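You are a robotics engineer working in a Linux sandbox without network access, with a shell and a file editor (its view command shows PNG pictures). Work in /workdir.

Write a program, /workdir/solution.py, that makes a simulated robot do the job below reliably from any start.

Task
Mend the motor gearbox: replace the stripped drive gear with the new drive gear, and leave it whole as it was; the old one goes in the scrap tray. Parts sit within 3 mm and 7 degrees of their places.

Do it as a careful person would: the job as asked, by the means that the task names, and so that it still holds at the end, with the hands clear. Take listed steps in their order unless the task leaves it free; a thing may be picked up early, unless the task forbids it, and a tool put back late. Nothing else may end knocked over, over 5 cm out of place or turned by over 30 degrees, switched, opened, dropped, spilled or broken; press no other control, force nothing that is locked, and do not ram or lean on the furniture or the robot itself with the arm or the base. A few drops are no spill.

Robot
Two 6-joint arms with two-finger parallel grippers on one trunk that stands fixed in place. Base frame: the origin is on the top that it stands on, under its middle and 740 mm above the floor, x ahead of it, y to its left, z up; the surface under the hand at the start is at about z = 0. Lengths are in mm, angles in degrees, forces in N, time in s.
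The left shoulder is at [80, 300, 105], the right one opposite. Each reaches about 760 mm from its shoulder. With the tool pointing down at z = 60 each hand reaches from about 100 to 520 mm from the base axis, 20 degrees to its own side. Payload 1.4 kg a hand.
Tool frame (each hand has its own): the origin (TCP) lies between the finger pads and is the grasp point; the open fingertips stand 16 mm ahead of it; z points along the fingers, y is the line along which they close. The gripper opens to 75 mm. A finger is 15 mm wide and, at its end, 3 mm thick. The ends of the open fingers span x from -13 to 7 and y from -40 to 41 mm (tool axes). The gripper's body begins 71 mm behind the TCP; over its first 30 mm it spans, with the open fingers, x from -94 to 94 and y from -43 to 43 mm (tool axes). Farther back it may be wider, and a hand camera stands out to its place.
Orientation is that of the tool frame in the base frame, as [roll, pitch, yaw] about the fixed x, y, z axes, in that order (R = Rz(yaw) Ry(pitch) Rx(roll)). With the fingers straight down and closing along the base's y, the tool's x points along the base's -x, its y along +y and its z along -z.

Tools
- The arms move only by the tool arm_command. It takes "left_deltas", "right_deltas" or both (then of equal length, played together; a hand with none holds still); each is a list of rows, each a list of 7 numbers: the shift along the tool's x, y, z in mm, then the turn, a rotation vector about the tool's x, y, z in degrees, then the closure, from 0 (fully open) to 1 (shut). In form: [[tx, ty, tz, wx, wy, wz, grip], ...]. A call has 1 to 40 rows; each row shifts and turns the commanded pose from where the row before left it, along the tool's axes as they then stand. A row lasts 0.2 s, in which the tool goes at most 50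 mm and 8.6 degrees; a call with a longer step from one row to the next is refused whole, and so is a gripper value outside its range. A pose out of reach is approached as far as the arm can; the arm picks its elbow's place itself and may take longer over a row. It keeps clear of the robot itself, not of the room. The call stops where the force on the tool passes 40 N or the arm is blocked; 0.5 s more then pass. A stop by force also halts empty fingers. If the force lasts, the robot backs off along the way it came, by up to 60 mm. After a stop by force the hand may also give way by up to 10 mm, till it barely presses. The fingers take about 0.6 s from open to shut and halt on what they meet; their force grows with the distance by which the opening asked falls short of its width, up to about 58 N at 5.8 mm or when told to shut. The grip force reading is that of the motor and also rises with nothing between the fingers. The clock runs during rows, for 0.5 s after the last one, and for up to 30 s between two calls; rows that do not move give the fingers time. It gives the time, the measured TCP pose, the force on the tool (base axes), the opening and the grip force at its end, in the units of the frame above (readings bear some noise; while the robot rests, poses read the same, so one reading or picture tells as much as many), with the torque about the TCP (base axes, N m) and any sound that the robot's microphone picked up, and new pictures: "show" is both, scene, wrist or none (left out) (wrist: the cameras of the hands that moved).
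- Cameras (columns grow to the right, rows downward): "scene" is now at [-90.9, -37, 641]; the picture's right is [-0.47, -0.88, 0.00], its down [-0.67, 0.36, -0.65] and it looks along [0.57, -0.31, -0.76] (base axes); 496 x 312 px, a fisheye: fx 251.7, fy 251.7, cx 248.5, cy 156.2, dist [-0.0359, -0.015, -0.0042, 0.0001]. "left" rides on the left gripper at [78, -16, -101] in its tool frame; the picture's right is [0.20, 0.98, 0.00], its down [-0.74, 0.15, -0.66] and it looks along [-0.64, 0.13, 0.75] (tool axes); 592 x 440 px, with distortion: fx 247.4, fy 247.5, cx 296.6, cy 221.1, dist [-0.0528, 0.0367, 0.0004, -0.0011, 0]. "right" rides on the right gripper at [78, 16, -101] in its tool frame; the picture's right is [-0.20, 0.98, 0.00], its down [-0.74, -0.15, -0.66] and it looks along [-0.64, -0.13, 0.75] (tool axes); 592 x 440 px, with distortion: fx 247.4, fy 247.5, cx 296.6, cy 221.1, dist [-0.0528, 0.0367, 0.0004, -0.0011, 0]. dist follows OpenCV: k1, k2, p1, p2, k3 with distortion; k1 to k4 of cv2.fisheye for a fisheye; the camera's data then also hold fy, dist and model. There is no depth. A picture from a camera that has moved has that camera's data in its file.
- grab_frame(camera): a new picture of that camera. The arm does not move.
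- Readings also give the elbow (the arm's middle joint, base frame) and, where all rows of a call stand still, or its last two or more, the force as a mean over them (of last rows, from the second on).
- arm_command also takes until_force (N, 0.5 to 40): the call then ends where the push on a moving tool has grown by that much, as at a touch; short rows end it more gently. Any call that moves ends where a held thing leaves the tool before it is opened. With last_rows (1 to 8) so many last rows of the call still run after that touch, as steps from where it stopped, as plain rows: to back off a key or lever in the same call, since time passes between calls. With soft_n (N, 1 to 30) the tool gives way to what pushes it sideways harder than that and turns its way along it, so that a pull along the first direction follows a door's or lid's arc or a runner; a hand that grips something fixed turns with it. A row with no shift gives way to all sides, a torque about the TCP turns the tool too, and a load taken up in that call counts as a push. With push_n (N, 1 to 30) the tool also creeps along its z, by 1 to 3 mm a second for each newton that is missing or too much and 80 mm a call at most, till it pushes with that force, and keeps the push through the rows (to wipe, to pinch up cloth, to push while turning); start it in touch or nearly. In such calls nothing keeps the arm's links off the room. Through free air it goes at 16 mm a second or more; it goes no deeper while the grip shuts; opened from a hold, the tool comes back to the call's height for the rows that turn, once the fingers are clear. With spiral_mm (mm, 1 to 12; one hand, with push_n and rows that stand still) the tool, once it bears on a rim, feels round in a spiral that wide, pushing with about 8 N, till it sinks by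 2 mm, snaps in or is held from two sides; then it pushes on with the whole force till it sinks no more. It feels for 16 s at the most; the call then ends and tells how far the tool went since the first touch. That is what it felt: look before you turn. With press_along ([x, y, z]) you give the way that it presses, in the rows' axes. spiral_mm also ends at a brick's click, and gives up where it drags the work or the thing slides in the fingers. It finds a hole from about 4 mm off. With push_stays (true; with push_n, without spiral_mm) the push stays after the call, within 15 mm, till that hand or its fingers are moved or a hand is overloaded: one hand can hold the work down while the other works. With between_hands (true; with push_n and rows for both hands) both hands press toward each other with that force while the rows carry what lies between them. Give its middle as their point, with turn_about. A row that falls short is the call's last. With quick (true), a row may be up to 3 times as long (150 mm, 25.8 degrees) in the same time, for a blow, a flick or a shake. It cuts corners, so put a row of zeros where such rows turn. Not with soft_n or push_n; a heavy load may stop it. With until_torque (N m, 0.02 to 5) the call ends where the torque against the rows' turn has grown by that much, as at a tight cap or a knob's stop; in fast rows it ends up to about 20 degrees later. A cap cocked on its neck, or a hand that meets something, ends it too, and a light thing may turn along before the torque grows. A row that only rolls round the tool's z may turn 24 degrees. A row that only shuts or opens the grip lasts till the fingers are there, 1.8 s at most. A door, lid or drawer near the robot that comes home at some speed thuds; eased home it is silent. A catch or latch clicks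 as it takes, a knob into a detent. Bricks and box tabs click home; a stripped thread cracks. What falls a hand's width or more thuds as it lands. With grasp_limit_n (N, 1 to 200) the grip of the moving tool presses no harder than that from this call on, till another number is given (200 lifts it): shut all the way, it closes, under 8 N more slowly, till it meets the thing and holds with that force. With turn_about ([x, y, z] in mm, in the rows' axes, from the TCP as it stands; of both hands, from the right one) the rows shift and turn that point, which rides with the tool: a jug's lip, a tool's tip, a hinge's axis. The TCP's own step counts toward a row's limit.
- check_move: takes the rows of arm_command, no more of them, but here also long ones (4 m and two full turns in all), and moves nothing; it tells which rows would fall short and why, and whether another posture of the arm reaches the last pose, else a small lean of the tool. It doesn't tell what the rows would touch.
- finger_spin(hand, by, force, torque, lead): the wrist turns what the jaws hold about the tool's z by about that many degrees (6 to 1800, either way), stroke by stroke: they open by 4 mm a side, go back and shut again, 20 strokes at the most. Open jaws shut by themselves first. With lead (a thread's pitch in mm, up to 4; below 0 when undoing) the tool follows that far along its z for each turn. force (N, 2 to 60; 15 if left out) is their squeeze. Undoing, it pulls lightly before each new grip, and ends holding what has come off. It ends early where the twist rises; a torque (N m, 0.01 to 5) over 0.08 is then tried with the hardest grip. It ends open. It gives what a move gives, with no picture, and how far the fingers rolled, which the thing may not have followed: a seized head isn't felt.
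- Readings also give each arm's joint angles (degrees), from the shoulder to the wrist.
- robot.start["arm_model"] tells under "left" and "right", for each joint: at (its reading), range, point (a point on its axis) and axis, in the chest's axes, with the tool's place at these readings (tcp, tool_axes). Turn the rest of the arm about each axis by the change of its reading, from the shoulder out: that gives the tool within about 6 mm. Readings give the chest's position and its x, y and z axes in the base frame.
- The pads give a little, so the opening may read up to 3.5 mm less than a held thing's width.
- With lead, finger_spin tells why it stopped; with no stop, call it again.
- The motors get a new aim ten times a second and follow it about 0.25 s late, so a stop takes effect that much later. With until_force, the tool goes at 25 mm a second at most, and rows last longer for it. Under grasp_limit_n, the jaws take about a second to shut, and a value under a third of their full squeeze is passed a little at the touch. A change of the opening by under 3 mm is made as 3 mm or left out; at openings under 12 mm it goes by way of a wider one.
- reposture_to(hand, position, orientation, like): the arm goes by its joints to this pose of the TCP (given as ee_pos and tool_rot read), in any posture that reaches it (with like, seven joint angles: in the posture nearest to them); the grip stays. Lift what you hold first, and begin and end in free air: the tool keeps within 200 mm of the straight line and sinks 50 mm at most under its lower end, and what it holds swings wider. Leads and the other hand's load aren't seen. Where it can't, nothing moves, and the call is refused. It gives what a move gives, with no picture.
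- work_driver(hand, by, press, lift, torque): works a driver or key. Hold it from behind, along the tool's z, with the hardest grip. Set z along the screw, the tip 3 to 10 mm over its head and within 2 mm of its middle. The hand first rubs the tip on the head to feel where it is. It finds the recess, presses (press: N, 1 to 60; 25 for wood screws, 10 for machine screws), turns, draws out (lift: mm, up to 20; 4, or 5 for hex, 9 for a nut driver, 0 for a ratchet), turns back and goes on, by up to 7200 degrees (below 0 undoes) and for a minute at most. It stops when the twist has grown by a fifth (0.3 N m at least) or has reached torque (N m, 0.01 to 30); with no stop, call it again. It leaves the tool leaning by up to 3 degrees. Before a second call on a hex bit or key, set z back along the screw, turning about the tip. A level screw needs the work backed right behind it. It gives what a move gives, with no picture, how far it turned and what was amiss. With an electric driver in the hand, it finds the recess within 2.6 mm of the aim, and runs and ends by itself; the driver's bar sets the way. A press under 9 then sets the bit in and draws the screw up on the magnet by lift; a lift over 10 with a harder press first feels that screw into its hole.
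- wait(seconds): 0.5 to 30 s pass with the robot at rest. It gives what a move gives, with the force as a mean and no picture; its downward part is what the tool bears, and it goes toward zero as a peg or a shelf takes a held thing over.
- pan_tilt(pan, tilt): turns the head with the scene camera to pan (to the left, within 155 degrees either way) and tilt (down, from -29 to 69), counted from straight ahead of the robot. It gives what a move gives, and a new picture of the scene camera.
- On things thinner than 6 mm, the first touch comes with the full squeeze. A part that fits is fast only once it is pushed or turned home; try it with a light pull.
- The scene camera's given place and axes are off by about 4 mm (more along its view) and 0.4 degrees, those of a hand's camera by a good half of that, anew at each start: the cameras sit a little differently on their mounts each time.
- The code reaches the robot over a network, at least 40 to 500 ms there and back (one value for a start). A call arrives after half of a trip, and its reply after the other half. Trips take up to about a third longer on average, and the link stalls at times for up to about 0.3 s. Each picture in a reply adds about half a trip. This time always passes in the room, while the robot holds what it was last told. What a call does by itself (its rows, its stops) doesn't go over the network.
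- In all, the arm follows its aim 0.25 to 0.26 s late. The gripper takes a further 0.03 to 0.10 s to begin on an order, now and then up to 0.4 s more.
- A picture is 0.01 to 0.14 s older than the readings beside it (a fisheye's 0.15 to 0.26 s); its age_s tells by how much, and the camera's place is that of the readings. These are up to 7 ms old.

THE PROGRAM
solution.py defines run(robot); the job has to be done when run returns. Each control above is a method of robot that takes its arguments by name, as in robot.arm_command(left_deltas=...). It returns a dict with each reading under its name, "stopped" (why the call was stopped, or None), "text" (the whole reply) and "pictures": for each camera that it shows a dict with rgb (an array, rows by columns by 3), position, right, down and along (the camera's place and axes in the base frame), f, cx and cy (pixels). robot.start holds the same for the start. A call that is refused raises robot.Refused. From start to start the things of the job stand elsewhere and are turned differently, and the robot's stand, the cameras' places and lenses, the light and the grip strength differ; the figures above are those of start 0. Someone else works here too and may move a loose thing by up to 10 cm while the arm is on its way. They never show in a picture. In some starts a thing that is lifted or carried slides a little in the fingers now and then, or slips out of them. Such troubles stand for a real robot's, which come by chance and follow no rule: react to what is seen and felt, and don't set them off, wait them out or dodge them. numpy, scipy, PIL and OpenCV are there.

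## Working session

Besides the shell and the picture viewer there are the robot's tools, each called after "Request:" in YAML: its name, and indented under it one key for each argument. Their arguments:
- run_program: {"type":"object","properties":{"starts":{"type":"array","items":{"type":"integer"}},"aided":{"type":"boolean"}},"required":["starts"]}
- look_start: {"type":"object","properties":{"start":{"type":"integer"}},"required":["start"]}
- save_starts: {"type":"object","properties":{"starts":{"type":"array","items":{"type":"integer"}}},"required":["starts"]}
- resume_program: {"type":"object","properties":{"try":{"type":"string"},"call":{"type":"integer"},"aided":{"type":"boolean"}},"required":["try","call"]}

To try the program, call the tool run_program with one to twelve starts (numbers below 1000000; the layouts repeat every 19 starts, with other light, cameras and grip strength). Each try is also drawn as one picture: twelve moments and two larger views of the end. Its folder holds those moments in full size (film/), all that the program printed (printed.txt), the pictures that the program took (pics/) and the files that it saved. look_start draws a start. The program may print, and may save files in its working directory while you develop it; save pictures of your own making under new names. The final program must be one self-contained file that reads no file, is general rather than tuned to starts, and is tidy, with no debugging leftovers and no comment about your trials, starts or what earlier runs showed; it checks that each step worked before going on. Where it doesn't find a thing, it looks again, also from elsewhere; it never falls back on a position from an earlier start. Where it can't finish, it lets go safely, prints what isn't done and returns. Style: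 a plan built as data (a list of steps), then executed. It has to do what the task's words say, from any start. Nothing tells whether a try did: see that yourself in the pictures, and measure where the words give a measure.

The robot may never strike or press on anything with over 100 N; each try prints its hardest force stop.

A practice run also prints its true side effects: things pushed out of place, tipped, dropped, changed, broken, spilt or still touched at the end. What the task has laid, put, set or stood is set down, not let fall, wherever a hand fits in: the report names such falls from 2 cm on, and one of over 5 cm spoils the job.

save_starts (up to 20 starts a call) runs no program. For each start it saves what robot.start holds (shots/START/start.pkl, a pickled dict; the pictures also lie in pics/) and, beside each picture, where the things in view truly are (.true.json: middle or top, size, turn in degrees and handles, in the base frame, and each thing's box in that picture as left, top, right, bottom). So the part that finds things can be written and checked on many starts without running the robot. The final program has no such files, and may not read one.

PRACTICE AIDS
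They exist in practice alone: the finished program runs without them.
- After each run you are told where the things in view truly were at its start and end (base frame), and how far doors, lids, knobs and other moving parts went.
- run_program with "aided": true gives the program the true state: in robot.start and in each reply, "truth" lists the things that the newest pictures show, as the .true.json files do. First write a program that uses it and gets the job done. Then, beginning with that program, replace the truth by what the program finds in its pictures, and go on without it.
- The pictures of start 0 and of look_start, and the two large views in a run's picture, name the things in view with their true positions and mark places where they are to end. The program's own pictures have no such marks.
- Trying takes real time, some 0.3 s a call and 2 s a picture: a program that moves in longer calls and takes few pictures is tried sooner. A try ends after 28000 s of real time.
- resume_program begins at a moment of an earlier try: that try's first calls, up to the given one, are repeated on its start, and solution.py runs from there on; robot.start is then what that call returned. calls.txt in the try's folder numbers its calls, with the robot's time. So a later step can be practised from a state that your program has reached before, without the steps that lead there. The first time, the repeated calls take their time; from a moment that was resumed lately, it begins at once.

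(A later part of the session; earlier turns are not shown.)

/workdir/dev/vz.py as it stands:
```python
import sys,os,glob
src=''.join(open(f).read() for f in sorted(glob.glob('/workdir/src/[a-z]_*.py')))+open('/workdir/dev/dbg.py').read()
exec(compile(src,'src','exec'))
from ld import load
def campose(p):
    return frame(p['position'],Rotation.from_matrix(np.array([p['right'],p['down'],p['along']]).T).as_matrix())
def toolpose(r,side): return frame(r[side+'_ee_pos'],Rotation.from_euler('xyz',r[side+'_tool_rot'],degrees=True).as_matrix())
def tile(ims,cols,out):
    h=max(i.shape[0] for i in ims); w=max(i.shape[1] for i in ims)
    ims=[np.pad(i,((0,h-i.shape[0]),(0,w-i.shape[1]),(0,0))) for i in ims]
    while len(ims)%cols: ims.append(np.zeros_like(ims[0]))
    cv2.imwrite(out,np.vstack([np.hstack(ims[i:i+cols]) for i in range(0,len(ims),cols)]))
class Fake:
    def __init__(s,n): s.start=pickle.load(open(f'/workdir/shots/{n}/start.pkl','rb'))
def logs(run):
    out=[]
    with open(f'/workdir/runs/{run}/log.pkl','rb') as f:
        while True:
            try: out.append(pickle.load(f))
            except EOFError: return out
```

View /tmp/m.png

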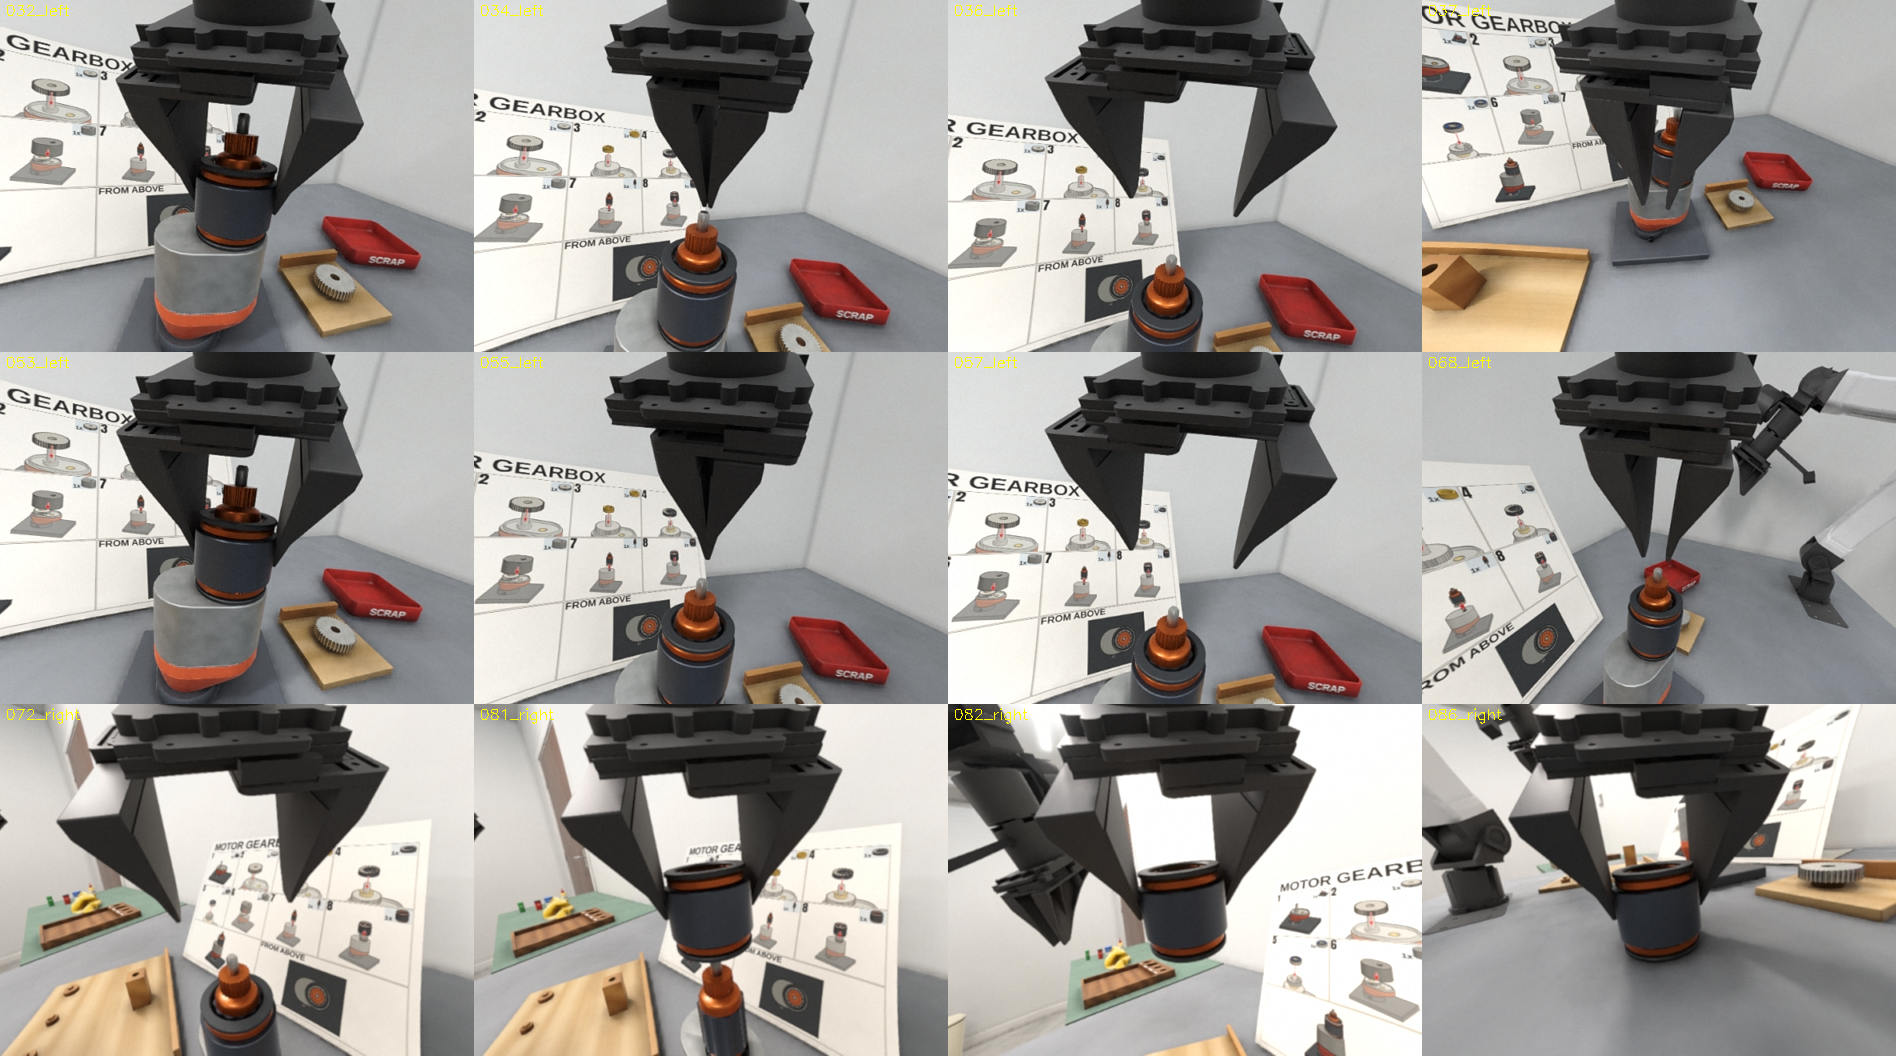

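Request:
run_program:
  starts: [114,115,116,117,118,119,120,121,122,123,124,125]

```text
start 114: the program ran to its end; ended at 709 s after 202 calls; force stops 0; side effects: none; picture: runs/030_start114/film.png
truly, at the start (base frame, mm): drill gear case middle [366.0, 107.0, 51.0], turned -71.0 degrees; drive gear middle [340.0, -53.0, 22.0], turned -100.0 degrees; armature middle [370.0, 95.0, 125.0], turned -71.0 degrees; field coil middle [370.0, 95.0, 136.0], turned -71.0 degrees; gear cover middle [366.0, 107.0, 86.0], turned -71.0 degrees; scrap top [268.0, -213.0, 4.0], turned -56.0 degrees; scrap tray middle [268.0, -213.0, 14.0], turned -56.0 degrees; strip-down board middle [238.0, 415.0, 33.0], turned -88.0 degrees; gearbox leaflet middle [565.0, 123.0, 133.0], turned -90.0 degrees; spares board middle [345.0, -54.0, 13.0], turned -100.0 degrees
truly, at the end (base frame, mm): drill gear case middle [366.0, 107.0, 51.0], turned -71.0 degrees; armature middle [370.0, 95.0, 125.0], turned -72.0 degrees; field coil middle [369.0, 95.0, 136.0], turned -71.0 degrees; gear cover middle [366.0, 107.0, 86.0], turned -71.0 degrees; stripped drive gear middle [267.0, -215.0, 9.0], turned -108.0 degrees; scrap top [268.0, -213.0, 4.0], turned -56.0 degrees; strip-down board middle [238.0, 415.0, 33.0], turned -88.0 degrees; scrap tray middle [268.0, -213.0, 14.0], turned -56.0 degrees; spares board middle [345.0, -54.0, 13.0], turned -100.0 degrees
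Done.

start 115: the program ran to its end; ended at 822 s after 194 calls; force stops 0; side effects: none; picture: runs/030_start115/film.png
truly, at the start (base frame, mm): drill gear case middle [379.0, 113.0, 51.0], turned -67.0 degrees; drive gear middle [327.0, -53.0, 22.0], turned -81.0 degrees; armature middle [384.0, 101.0, 125.0], turned -67.0 degrees; field coil middle [384.0, 101.0, 136.0], turned -67.0 degrees; gear cover middle [379.0, 113.0, 86.0], turned -67.0 degrees; scrap top [344.0, -209.0, 4.0], turned -79.0 degrees; scrap tray middle [344.0, -209.0, 14.0], turned -79.0 degrees; strip-down board middle [300.0, 397.0, 33.0], turned -74.0 degrees; gearbox leaflet middle [594.0, 190.0, 133.0], turned -93.0 degrees; spares board middle [332.0, -53.0, 13.0], turned -81.0 degrees
truly, at the end (base frame, mm): drill gear case middle [379.0, 113.0, 51.0], turned -67.0 degrees; armature middle [383.0, 101.0, 125.0], turned -67.0 degrees; field coil middle [382.0, 101.0, 136.0], turned -67.0 degrees; gear cover middle [379.0, 113.0, 86.0], turned -67.0 degrees; stripped drive gear middle [344.0, -209.0, 9.0], turned -101.0 degrees; scrap top [344.0, -209.0, 4.0], turned -79.0 degrees; strip-down board middle [300.0, 397.0, 33.0], turned -74.0 degrees; scrap tray middle [344.0, -209.0, 14.0], turned -79.0 degrees; spares board middle [332.0, -53.0, 13.0], turned -81.0 degrees
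Done.

start 116: the program ran to its end; ended at 757 s after 195 calls; force stops 0; side effects: none; picture: runs/030_start116/film.png
truly, at the start (base frame, mm): drill gear case middle [225.0, 62.0, 51.0], turned -57.0 degrees; drive gear middle [372.0, -99.0, 22.0], turned -99.0 degrees; armature middle [232.0, 51.0, 125.0], turned -57.0 degrees; field coil middle [232.0, 51.0, 136.0], turned -57.0 degrees; gear cover middle [225.0, 62.0, 86.0], turned -57.0 degrees; scrap top [316.0, -274.0, 4.0], turned -126.0 degrees; scrap tray middle [316.0, -274.0, 14.0], turned -126.0 degrees; strip-down board middle [273.0, 369.0, 33.0], turned -81.0 degrees; spares board middle [377.0, -100.0, 13.0], turned -99.0 degrees; gearbox leaflet middle [552.0, 49.0, 133.0], turned -87.0 degrees
truly, at the end (base frame, mm): drill gear case middle [225.0, 62.0, 51.0], turned -57.0 degrees; armature middle [232.0, 51.0, 125.0], turned -57.0 degrees; field coil middle [232.0, 50.0, 136.0], turned -57.0 degrees; gear cover middle [225.0, 62.0, 86.0], turned -57.0 degrees; stripped drive gear middle [315.0, -275.0, 9.0], turned -118.0 degrees; scrap top [316.0, -274.0, 4.0], turned -126.0 degrees; scrap tray middle [316.0, -274.0, 14.0], turned -126.0 degrees; strip-down board middle [273.0, 369.0, 33.0], turned -81.0 degrees; spares board middle [377.0, -100.0, 13.0], turned -99.0 degrees
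Done.

start 117: the program ran to its end; ended at 910 s after 248 calls; force stops 0; side effects: none; picture: runs/030_start117/film.png
truly, at the start (base frame, mm): drill gear case middle [369.0, 160.0, 51.0], turned -58.0 degrees; drive gear middle [374.0, 6.0, 22.0], turned -89.0 degrees; armature middle [376.0, 149.0, 125.0], turned -58.0 degrees; field coil middle [376.0, 149.0, 136.0], turned -58.0 degrees; gear cover middle [369.0, 160.0, 86.0], turned -58.0 degrees; scrap top [388.0, -164.0, 4.0], turned -91.0 degrees; scrap tray middle [388.0, -164.0, 14.0], turned -91.0 degrees; strip-down board middle [253.0, 426.0, 33.0], turned -86.0 degrees; gearbox leaflet middle [571.0, 126.0, 133.0], turned -91.0 degrees; spares board middle [379.0, 6.0, 13.0], turned -89.0 degrees
truly, at the end (base frame, mm): drill gear case middle [369.0, 160.0, 51.0], turned -58.0 degrees; armature middle [377.0, 149.0, 125.0], turned 39.0 degrees; field coil middle [376.0, 149.0, 136.0], turned -58.0 degrees; gear cover middle [369.0, 160.0, 86.0], turned -58.0 degrees; stripped drive gear middle [391.0, -168.0, 9.0], turned -88.0 degrees; scrap top [388.0, -164.0, 4.0], turned -91.0 degrees; strip-down board middle [253.0, 426.0, 33.0], turned -86.0 degrees; scrap tray middle [388.0, -164.0, 14.0], turned -91.0 degrees; spares board middle [378.0, 7.0, 13.0], turned -89.0 degrees
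move spacer to case: the spacer is not where it was
move armature to case: the armature slipped from the fingers
Done.

start 118: the program ran to its end; ended at 769 s after 201 calls; force stops 0; side effects: none; picture: runs/030_start118/film.png
truly, at the start (base frame, mm): drill gear case middle [260.0, 101.0, 51.0], turned -61.0 degrees; drive gear middle [357.0, -56.0, 22.0], turned -87.0 degrees; armature middle [266.0, 89.0, 125.0], turned -61.0 degrees; field coil middle [266.0, 89.0, 136.0], turned -61.0 degrees; gear cover middle [260.0, 101.0, 86.0], turned -61.0 degrees; scrap top [379.0, -206.0, 4.0], turned -99.0 degrees; scrap tray middle [379.0, -206.0, 14.0], turned -99.0 degrees; strip-down board middle [341.0, 404.0, 33.0], turned -88.0 degrees; gearbox leaflet middle [592.0, 110.0, 133.0], turned -94.0 degrees; spares board middle [362.0, -56.0, 13.0], turned -87.0 degrees
truly, at the end (base frame, mm): drill gear case middle [260.0, 101.0, 51.0], turned -61.0 degrees; armature middle [266.0, 89.0, 125.0], turned -62.0 degrees; field coil middle [267.0, 89.0, 136.0], turned -61.0 degrees; gear cover middle [260.0, 101.0, 86.0], turned -62.0 degrees; stripped drive gear middle [377.0, -205.0, 9.0], turned -108.0 degrees; scrap top [379.0, -206.0, 4.0], turned -99.0 degrees; strip-down board middle [341.0, 404.0, 33.0], turned -88.0 degrees; scrap tray middle [379.0, -206.0, 14.0], turned -99.0 degrees; spares board middle [362.0, -55.0, 13.0], turned -87.0 degrees
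Done.

start 119: the program ran to its end; ended at 792 s after 209 calls; force stops 0; side effects: none; picture: runs/030_start119/film.png
truly, at the start (base frame, mm): drill gear case middle [340.0, 111.0, 51.0], turned -107.0 degrees; drive gear middle [331.0, -65.0, 22.0], turned -93.0 degrees; armature middle [336.0, 99.0, 125.0], turned -107.0 degrees; field coil middle [336.0, 99.0, 136.0], turned -107.0 degrees; gear cover middle [340.0, 111.0, 86.0], turned -107.0 degrees; scrap top [318.0, -229.0, 4.0], turned -80.0 degrees; scrap tray middle [318.0, -229.0, 14.0], turned -80.0 degrees; strip-down board middle [280.0, 402.0, 33.0], turned -105.0 degrees; spares board middle [336.0, -65.0, 13.0], turned -93.0 degrees; gearbox leaflet middle [561.0, 51.0, 133.0], turned -90.0 degrees
truly, at the end (base frame, mm): drill gear case middle [340.0, 111.0, 51.0], turned -107.0 degrees; armature middle [336.0, 99.0, 125.0], turned -105.0 degrees; field coil middle [336.0, 99.0, 136.0], turned -112.0 degrees; gear cover middle [340.0, 111.0, 86.0], turned -107.0 degrees; stripped drive gear middle [317.0, -229.0, 9.0], turned -147.0 degrees; scrap top [319.0, -229.0, 4.0], turned -80.0 degrees; strip-down board middle [280.0, 402.0, 33.0], turned -105.0 degrees; scrap tray middle [319.0, -229.0, 14.0], turned -80.0 degrees; spares board middle [336.0, -65.0, 13.0], turned -93.0 degrees
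Done.

start 120: the program ran to its end; ended at 795 s after 216 calls; force stops 0; side effects: none; picture: runs/030_start120/film.png
truly, at the start (base frame, mm): drill gear case middle [278.0, 66.0, 51.0], turned -125.0 degrees; drive gear middle [370.0, -102.0, 22.0], turned -69.0 degrees; armature middle [270.0, 55.0, 125.0], turned -125.0 degrees; field coil middle [270.0, 55.0, 136.0], turned -125.0 degrees; gear cover middle [278.0, 66.0, 86.0], turned -125.0 degrees; scrap top [316.0, -258.0, 4.0], turned -97.0 degrees; scrap tray middle [316.0, -258.0, 14.0], turned -97.0 degrees; strip-down board middle [330.0, 383.0, 33.0], turned -106.0 degrees; spares board middle [374.0, -101.0, 13.0], turned -69.0 degrees; gearbox leaflet middle [602.0, 75.0, 133.0], turned -91.0 degrees
truly, at the end (base frame, mm): drill gear case middle [278.0, 66.0, 51.0], turned -125.0 degrees; armature middle [271.0, 55.0, 125.0], turned -119.0 degrees; field coil middle [271.0, 55.0, 136.0], turned -125.0 degrees; gear cover middle [278.0, 66.0, 86.0], turned -123.0 degrees; stripped drive gear middle [316.0, -257.0, 9.0], turned -174.0 degrees; scrap top [316.0, -258.0, 4.0], turned -97.0 degrees; scrap tray middle [316.0, -258.0, 14.0], turned -97.0 degrees; strip-down board middle [330.0, 383.0, 33.0], turned -106.0 degrees; spares board middle [374.0, -101.0, 13.0], turned -69.0 degrees
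move new gear to case: the new gear slipped from the fingers
Done.

start 121: the program ran to its end; ended at 776 s after 206 calls; force stops 0; side effects: none; picture: runs/030_start121/film.png
truly, at the start (base frame, mm): drill gear case middle [236.0, 152.0, 51.0], turned -105.0 degrees; drive gear middle [388.0, -52.0, 22.0], turned -106.0 degrees; armature middle [233.0, 139.0, 125.0], turned -105.0 degrees; field coil middle [233.0, 139.0, 136.0], turned -105.0 degrees; gear cover middle [236.0, 152.0, 86.0], turned -105.0 degrees; scrap top [335.0, -196.0, 4.0], turned -87.0 degrees; scrap tray middle [335.0, -196.0, 14.0], turned -87.0 degrees; strip-down board middle [302.0, 417.0, 33.0], turned -68.0 degrees; gearbox leaflet middle [596.0, 183.0, 133.0], turned -94.0 degrees; spares board middle [393.0, -53.0, 13.0], turned -106.0 degrees
truly, at the end (base frame, mm): drill gear case middle [236.0, 152.0, 51.0], turned -105.0 degrees; armature middle [232.0, 139.0, 125.0], turned -111.0 degrees; field coil middle [232.0, 139.0, 136.0], turned -101.0 degrees; gear cover middle [236.0, 152.0, 86.0], turned -106.0 degrees; stripped drive gear middle [335.0, -196.0, 9.0], turned -144.0 degrees; scrap top [335.0, -196.0, 4.0], turned -87.0 degrees; strip-down board middle [302.0, 417.0, 33.0], turned -68.0 degrees; scrap tray middle [335.0, -196.0, 14.0], turned -87.0 degrees; spares board middle [392.0, -52.0, 13.0], turned -106.0 degrees
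move coil to board: the coil slipped from the fingers
Done.

start 122: the program ran to its end; ended at 812 s after 191 calls; force stops 0; side effects: none; picture: runs/030_start122/film.png
truly, at the start (base frame, mm): drill gear case middle [316.0, 153.0, 51.0], turned -107.0 degrees; drive gear middle [274.0, -7.0, 22.0], turned -87.0 degrees; armature middle [312.0, 140.0, 125.0], turned -107.0 degrees; field coil middle [312.0, 140.0, 136.0], turned -107.0 degrees; gear cover middle [316.0, 153.0, 86.0], turned -107.0 degrees; scrap top [280.0, -172.0, 4.0], turned -89.0 degrees; strip-down board middle [311.0, 412.0, 33.0], turned -91.0 degrees; scrap tray middle [280.0, -172.0, 14.0], turned -89.0 degrees; gearbox leaflet middle [556.0, 96.0, 133.0], turned -93.0 degrees; spares board middle [279.0, -7.0, 13.0], turned -87.0 degrees
truly, at the end (base frame, mm): drill gear case middle [316.0, 153.0, 51.0], turned -107.0 degrees; armature middle [312.0, 140.0, 125.0], turned -107.0 degrees; field coil middle [312.0, 140.0, 136.0], turned -108.0 degrees; gear cover middle [316.0, 153.0, 86.0], turned -106.0 degrees; stripped drive gear middle [278.0, -170.0, 9.0], turned -145.0 degrees; scrap top [280.0, -172.0, 4.0], turned -89.0 degrees; strip-down board middle [311.0, 412.0, 33.0], turned -91.0 degrees; scrap tray middle [280.0, -172.0, 14.0], turned -89.0 degrees; spares board middle [279.0, -7.0, 13.0], turned -87.0 degrees
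Done.

start 123: the program ran to its end; ended at 1178 s after 250 calls; force stops 0; side effects: none; picture: runs/030_start123/film.png
truly, at the start (base frame, mm): drill gear case middle [287.0, 115.0, 51.0], turned -116.0 degrees; drive gear middle [338.0, -41.0, 22.0], turned -89.0 degrees; armature middle [281.0, 104.0, 125.0], turned -116.0 degrees; field coil middle [281.0, 104.0, 136.0], turned -116.0 degrees; gear cover middle [287.0, 115.0, 86.0], turned -116.0 degrees; scrap top [410.0, -209.0, 4.0], turned -96.0 degrees; scrap tray middle [410.0, -209.0, 14.0], turned -96.0 degrees; strip-down board middle [270.0, 414.0, 33.0], turned -96.0 degrees; gearbox leaflet middle [572.0, 127.0, 133.0], turned -96.0 degrees; spares board middle [343.0, -41.0, 13.0], turned -89.0 degrees
truly, at the end (base frame, mm): drill gear case middle [287.0, 115.0, 51.0], turned -116.0 degrees; armature middle [281.0, 104.0, 125.0], turned -117.0 degrees; field coil middle [281.0, 104.0, 136.0], turned 178.0 degrees; gear cover middle [287.0, 115.0, 86.0], turned -116.0 degrees; stripped drive gear middle [409.0, -209.0, 9.0], turned -163.0 degrees; scrap top [410.0, -209.0, 4.0], turned -96.0 degrees; strip-down board middle [270.0, 414.0, 33.0], turned -96.0 degrees; scrap tray middle [410.0, -209.0, 14.0], turned -96.0 degrees; spares board middle [343.0, -40.0, 13.0], turned -89.0 degrees
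move coil to board: the coil slipped from the fingers
move cover to board: the cover slipped from the fingers
move coil to case: the coil slipped from the fingers
Done.

start 124: the program ran to its end; ended at 794 s after 222 calls; force stops 0; side effects: none; picture: runs/030_start124/film.png
truly, at the start (base frame, mm): drill gear case middle [360.0, 145.0, 51.0], turned -89.0 degrees; drive gear middle [335.0, -1.0, 22.0], turned -99.0 degrees; armature middle [360.0, 132.0, 125.0], turned -89.0 degrees; field coil middle [360.0, 132.0, 136.0], turned -89.0 degrees; gear cover middle [360.0, 145.0, 86.0], turned -89.0 degrees; scrap top [265.0, -177.0, 4.0], turned -56.0 degrees; gearbox leaflet middle [560.0, 175.0, 133.0], turned -90.0 degrees; strip-down board middle [294.0, 444.0, 33.0], turned -108.0 degrees; scrap tray middle [265.0, -177.0, 14.0], turned -56.0 degrees; spares board middle [340.0, -2.0, 13.0], turned -99.0 degrees
truly, at the end (base frame, mm): drill gear case middle [360.0, 145.0, 51.0], turned -89.0 degrees; armature middle [360.0, 131.0, 125.0], turned -90.0 degrees; field coil middle [359.0, 131.0, 136.0], turned -159.0 degrees; gear cover middle [360.0, 145.0, 86.0], turned -89.0 degrees; stripped drive gear middle [266.0, -178.0, 9.0], turned -131.0 degrees; scrap top [265.0, -177.0, 4.0], turned -56.0 degrees; strip-down board middle [293.0, 444.0, 33.0], turned -108.0 degrees; scrap tray middle [265.0, -177.0, 14.0], turned -56.0 degrees; spares board middle [340.0, -2.0, 13.0], turned -99.0 degrees
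move coil to case: the coil slipped from the fingers
Done.

start 125: the program ran to its end; ended at 791 s after 198 calls; force stops 0; side effects: none; picture: runs/030_start125/film.png
truly, at the start (base frame, mm): drill gear case middle [398.0, 135.0, 51.0], turned -113.0 degrees; drive gear middle [375.0, -62.0, 22.0], turned -89.0 degrees; armature middle [393.0, 123.0, 125.0], turned -113.0 degrees; field coil middle [393.0, 123.0, 136.0], turned -113.0 degrees; gear cover middle [398.0, 135.0, 86.0], turned -113.0 degrees; scrap top [292.0, -204.0, 4.0], turned -92.0 degrees; scrap tray middle [292.0, -204.0, 14.0], turned -92.0 degrees; strip-down board middle [265.0, 378.0, 33.0], turned -91.0 degrees; gearbox leaflet middle [592.0, 182.0, 133.0], turned -88.0 degrees; spares board middle [380.0, -62.0, 13.0], turned -89.0 degrees
truly, at the end (base frame, mm): drill gear case middle [398.0, 135.0, 51.0], turned -113.0 degrees; armature middle [393.0, 123.0, 125.0], turned -116.0 degrees; field coil middle [392.0, 123.0, 136.0], turned -105.0 degrees; gear cover middle [398.0, 135.0, 86.0], turned -113.0 degrees; stripped drive gear middle [289.0, -205.0, 9.0], turned -155.0 degrees; scrap top [291.0, -205.0, 4.0], turned -92.0 degrees; strip-down board middle [265.0, 378.0, 33.0], turned -91.0 degrees; scrap tray middle [291.0, -205.0, 14.0], turned -92.0 degrees; spares board middle [380.0, -61.0, 13.0], turned -89.0 degrees
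Done.
```

```bash
cd /workdir/dev; export OMP_NUM_THREADS=1; export PYTHONPATH=.:$PYTHONPATH; python stack.py /tmp/stack.png ../runs/030_*; cmp ../solution.py ../old/solution_good3.py && echo same
python - <<'EOF'
import cv2,numpy as np,glob
from vz import tile
ims=[]
for r in sorted(glob.glob('/workdir/runs/030_*')):
    fs=sorted(glob.glob(r+'/film/*'))
    if r.endswith('114'): print(fs)
    f=cv2.imread(r+'/film.png')[400:600,960:1280]; f=cv2.resize(f,None,fx=1.5,fy=1.5,interpolation=cv2.INTER_CUBIC); cv2.putText(f,r[-3:],(420,20),0,0.6,(0,255,255),2); ims.append(f)
tile(ims,4,'/tmp/ends.png')
EOF
```

```text
same
['/workdir/runs/030_start114/film/00_0s.png', '/workdir/runs/030_start114/film/01_14s.png', '/workdir/runs/030_start114/film/02_56s.png', '/workdir/runs/030_start114/film/03_78s.png', '/workdir/runs/030_start114/film/04_117s.png', '/workdir/runs/030_start114/film/05_157s.png', '/workdir/runs/030_start114/film/06_229s.png', '/workdir/runs/030_start114/film/07_287s.png', '/workdir/runs/030_start114/film/08_364s.png', '/workdir/runs/030_start114/film/09_458s.png', '/workdir/runs/030_start114/film/10_637s.png', '/workdir/runs/030_start114/film/11_709s.png']
```

View /tmp/stack.png

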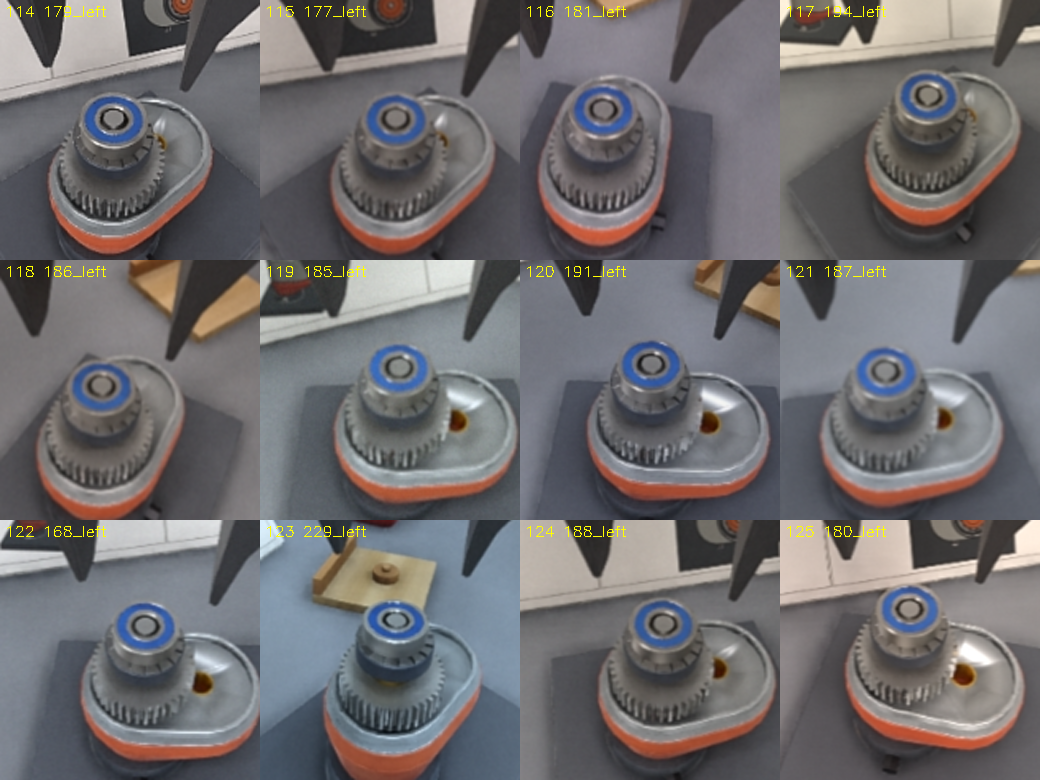

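View /tmp/ends.png

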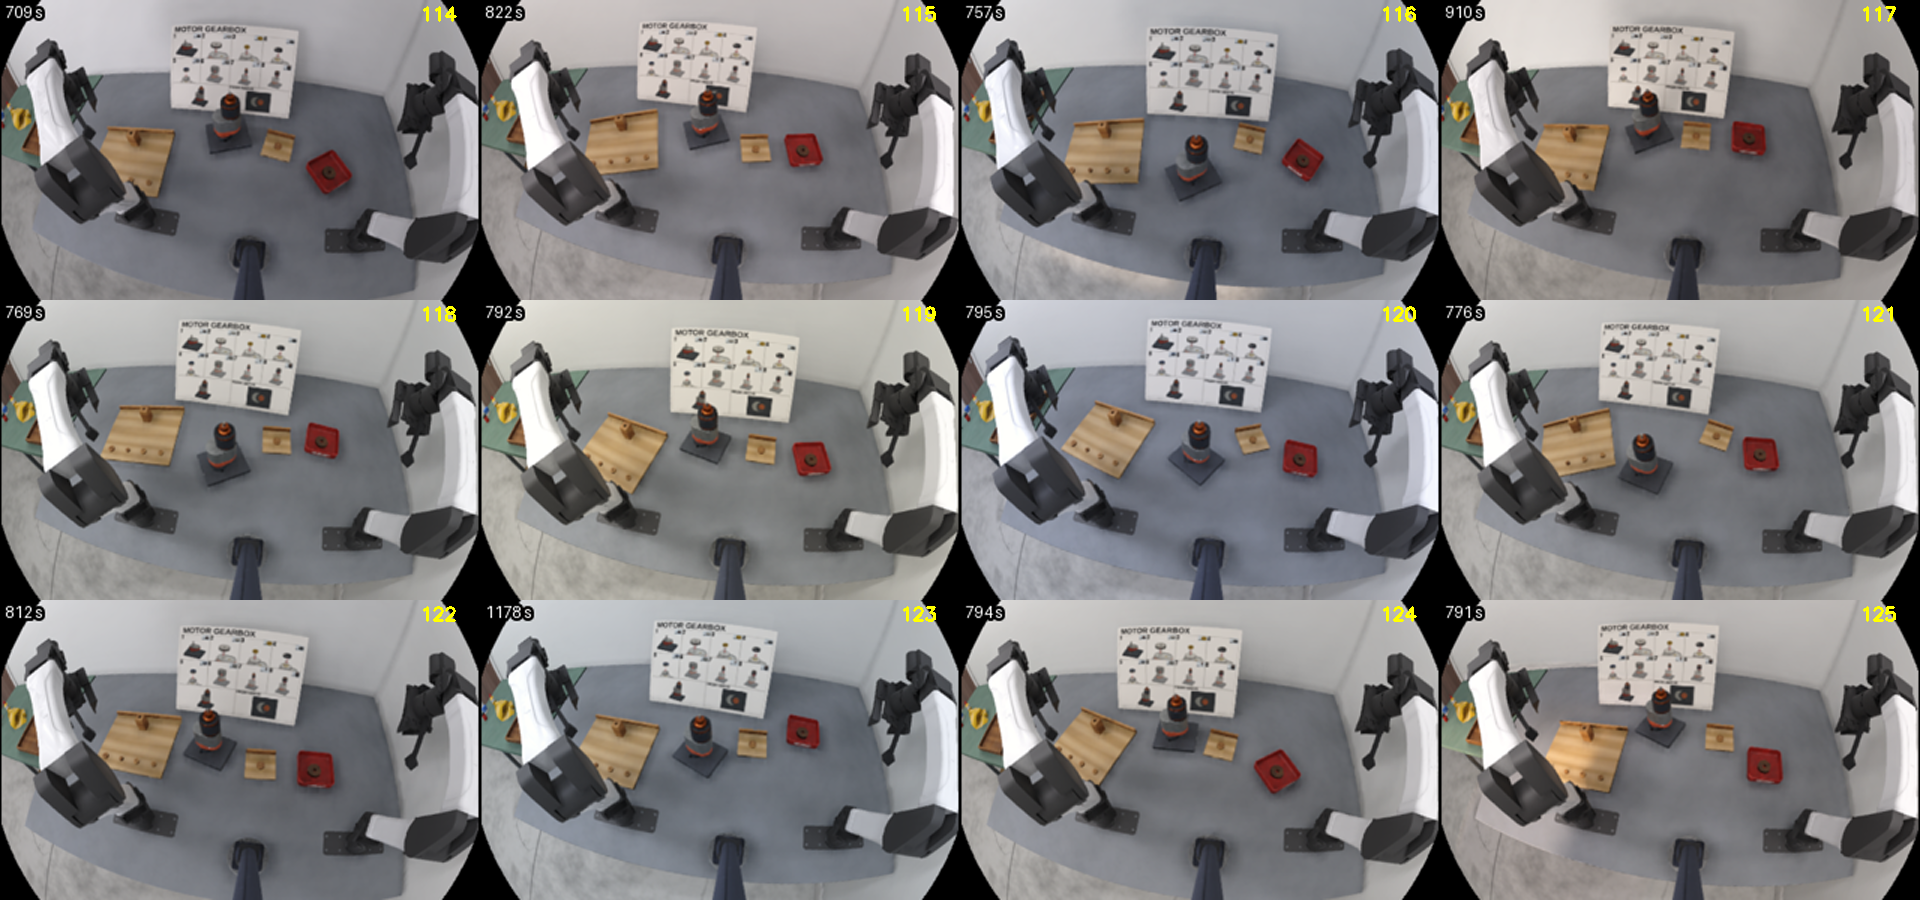

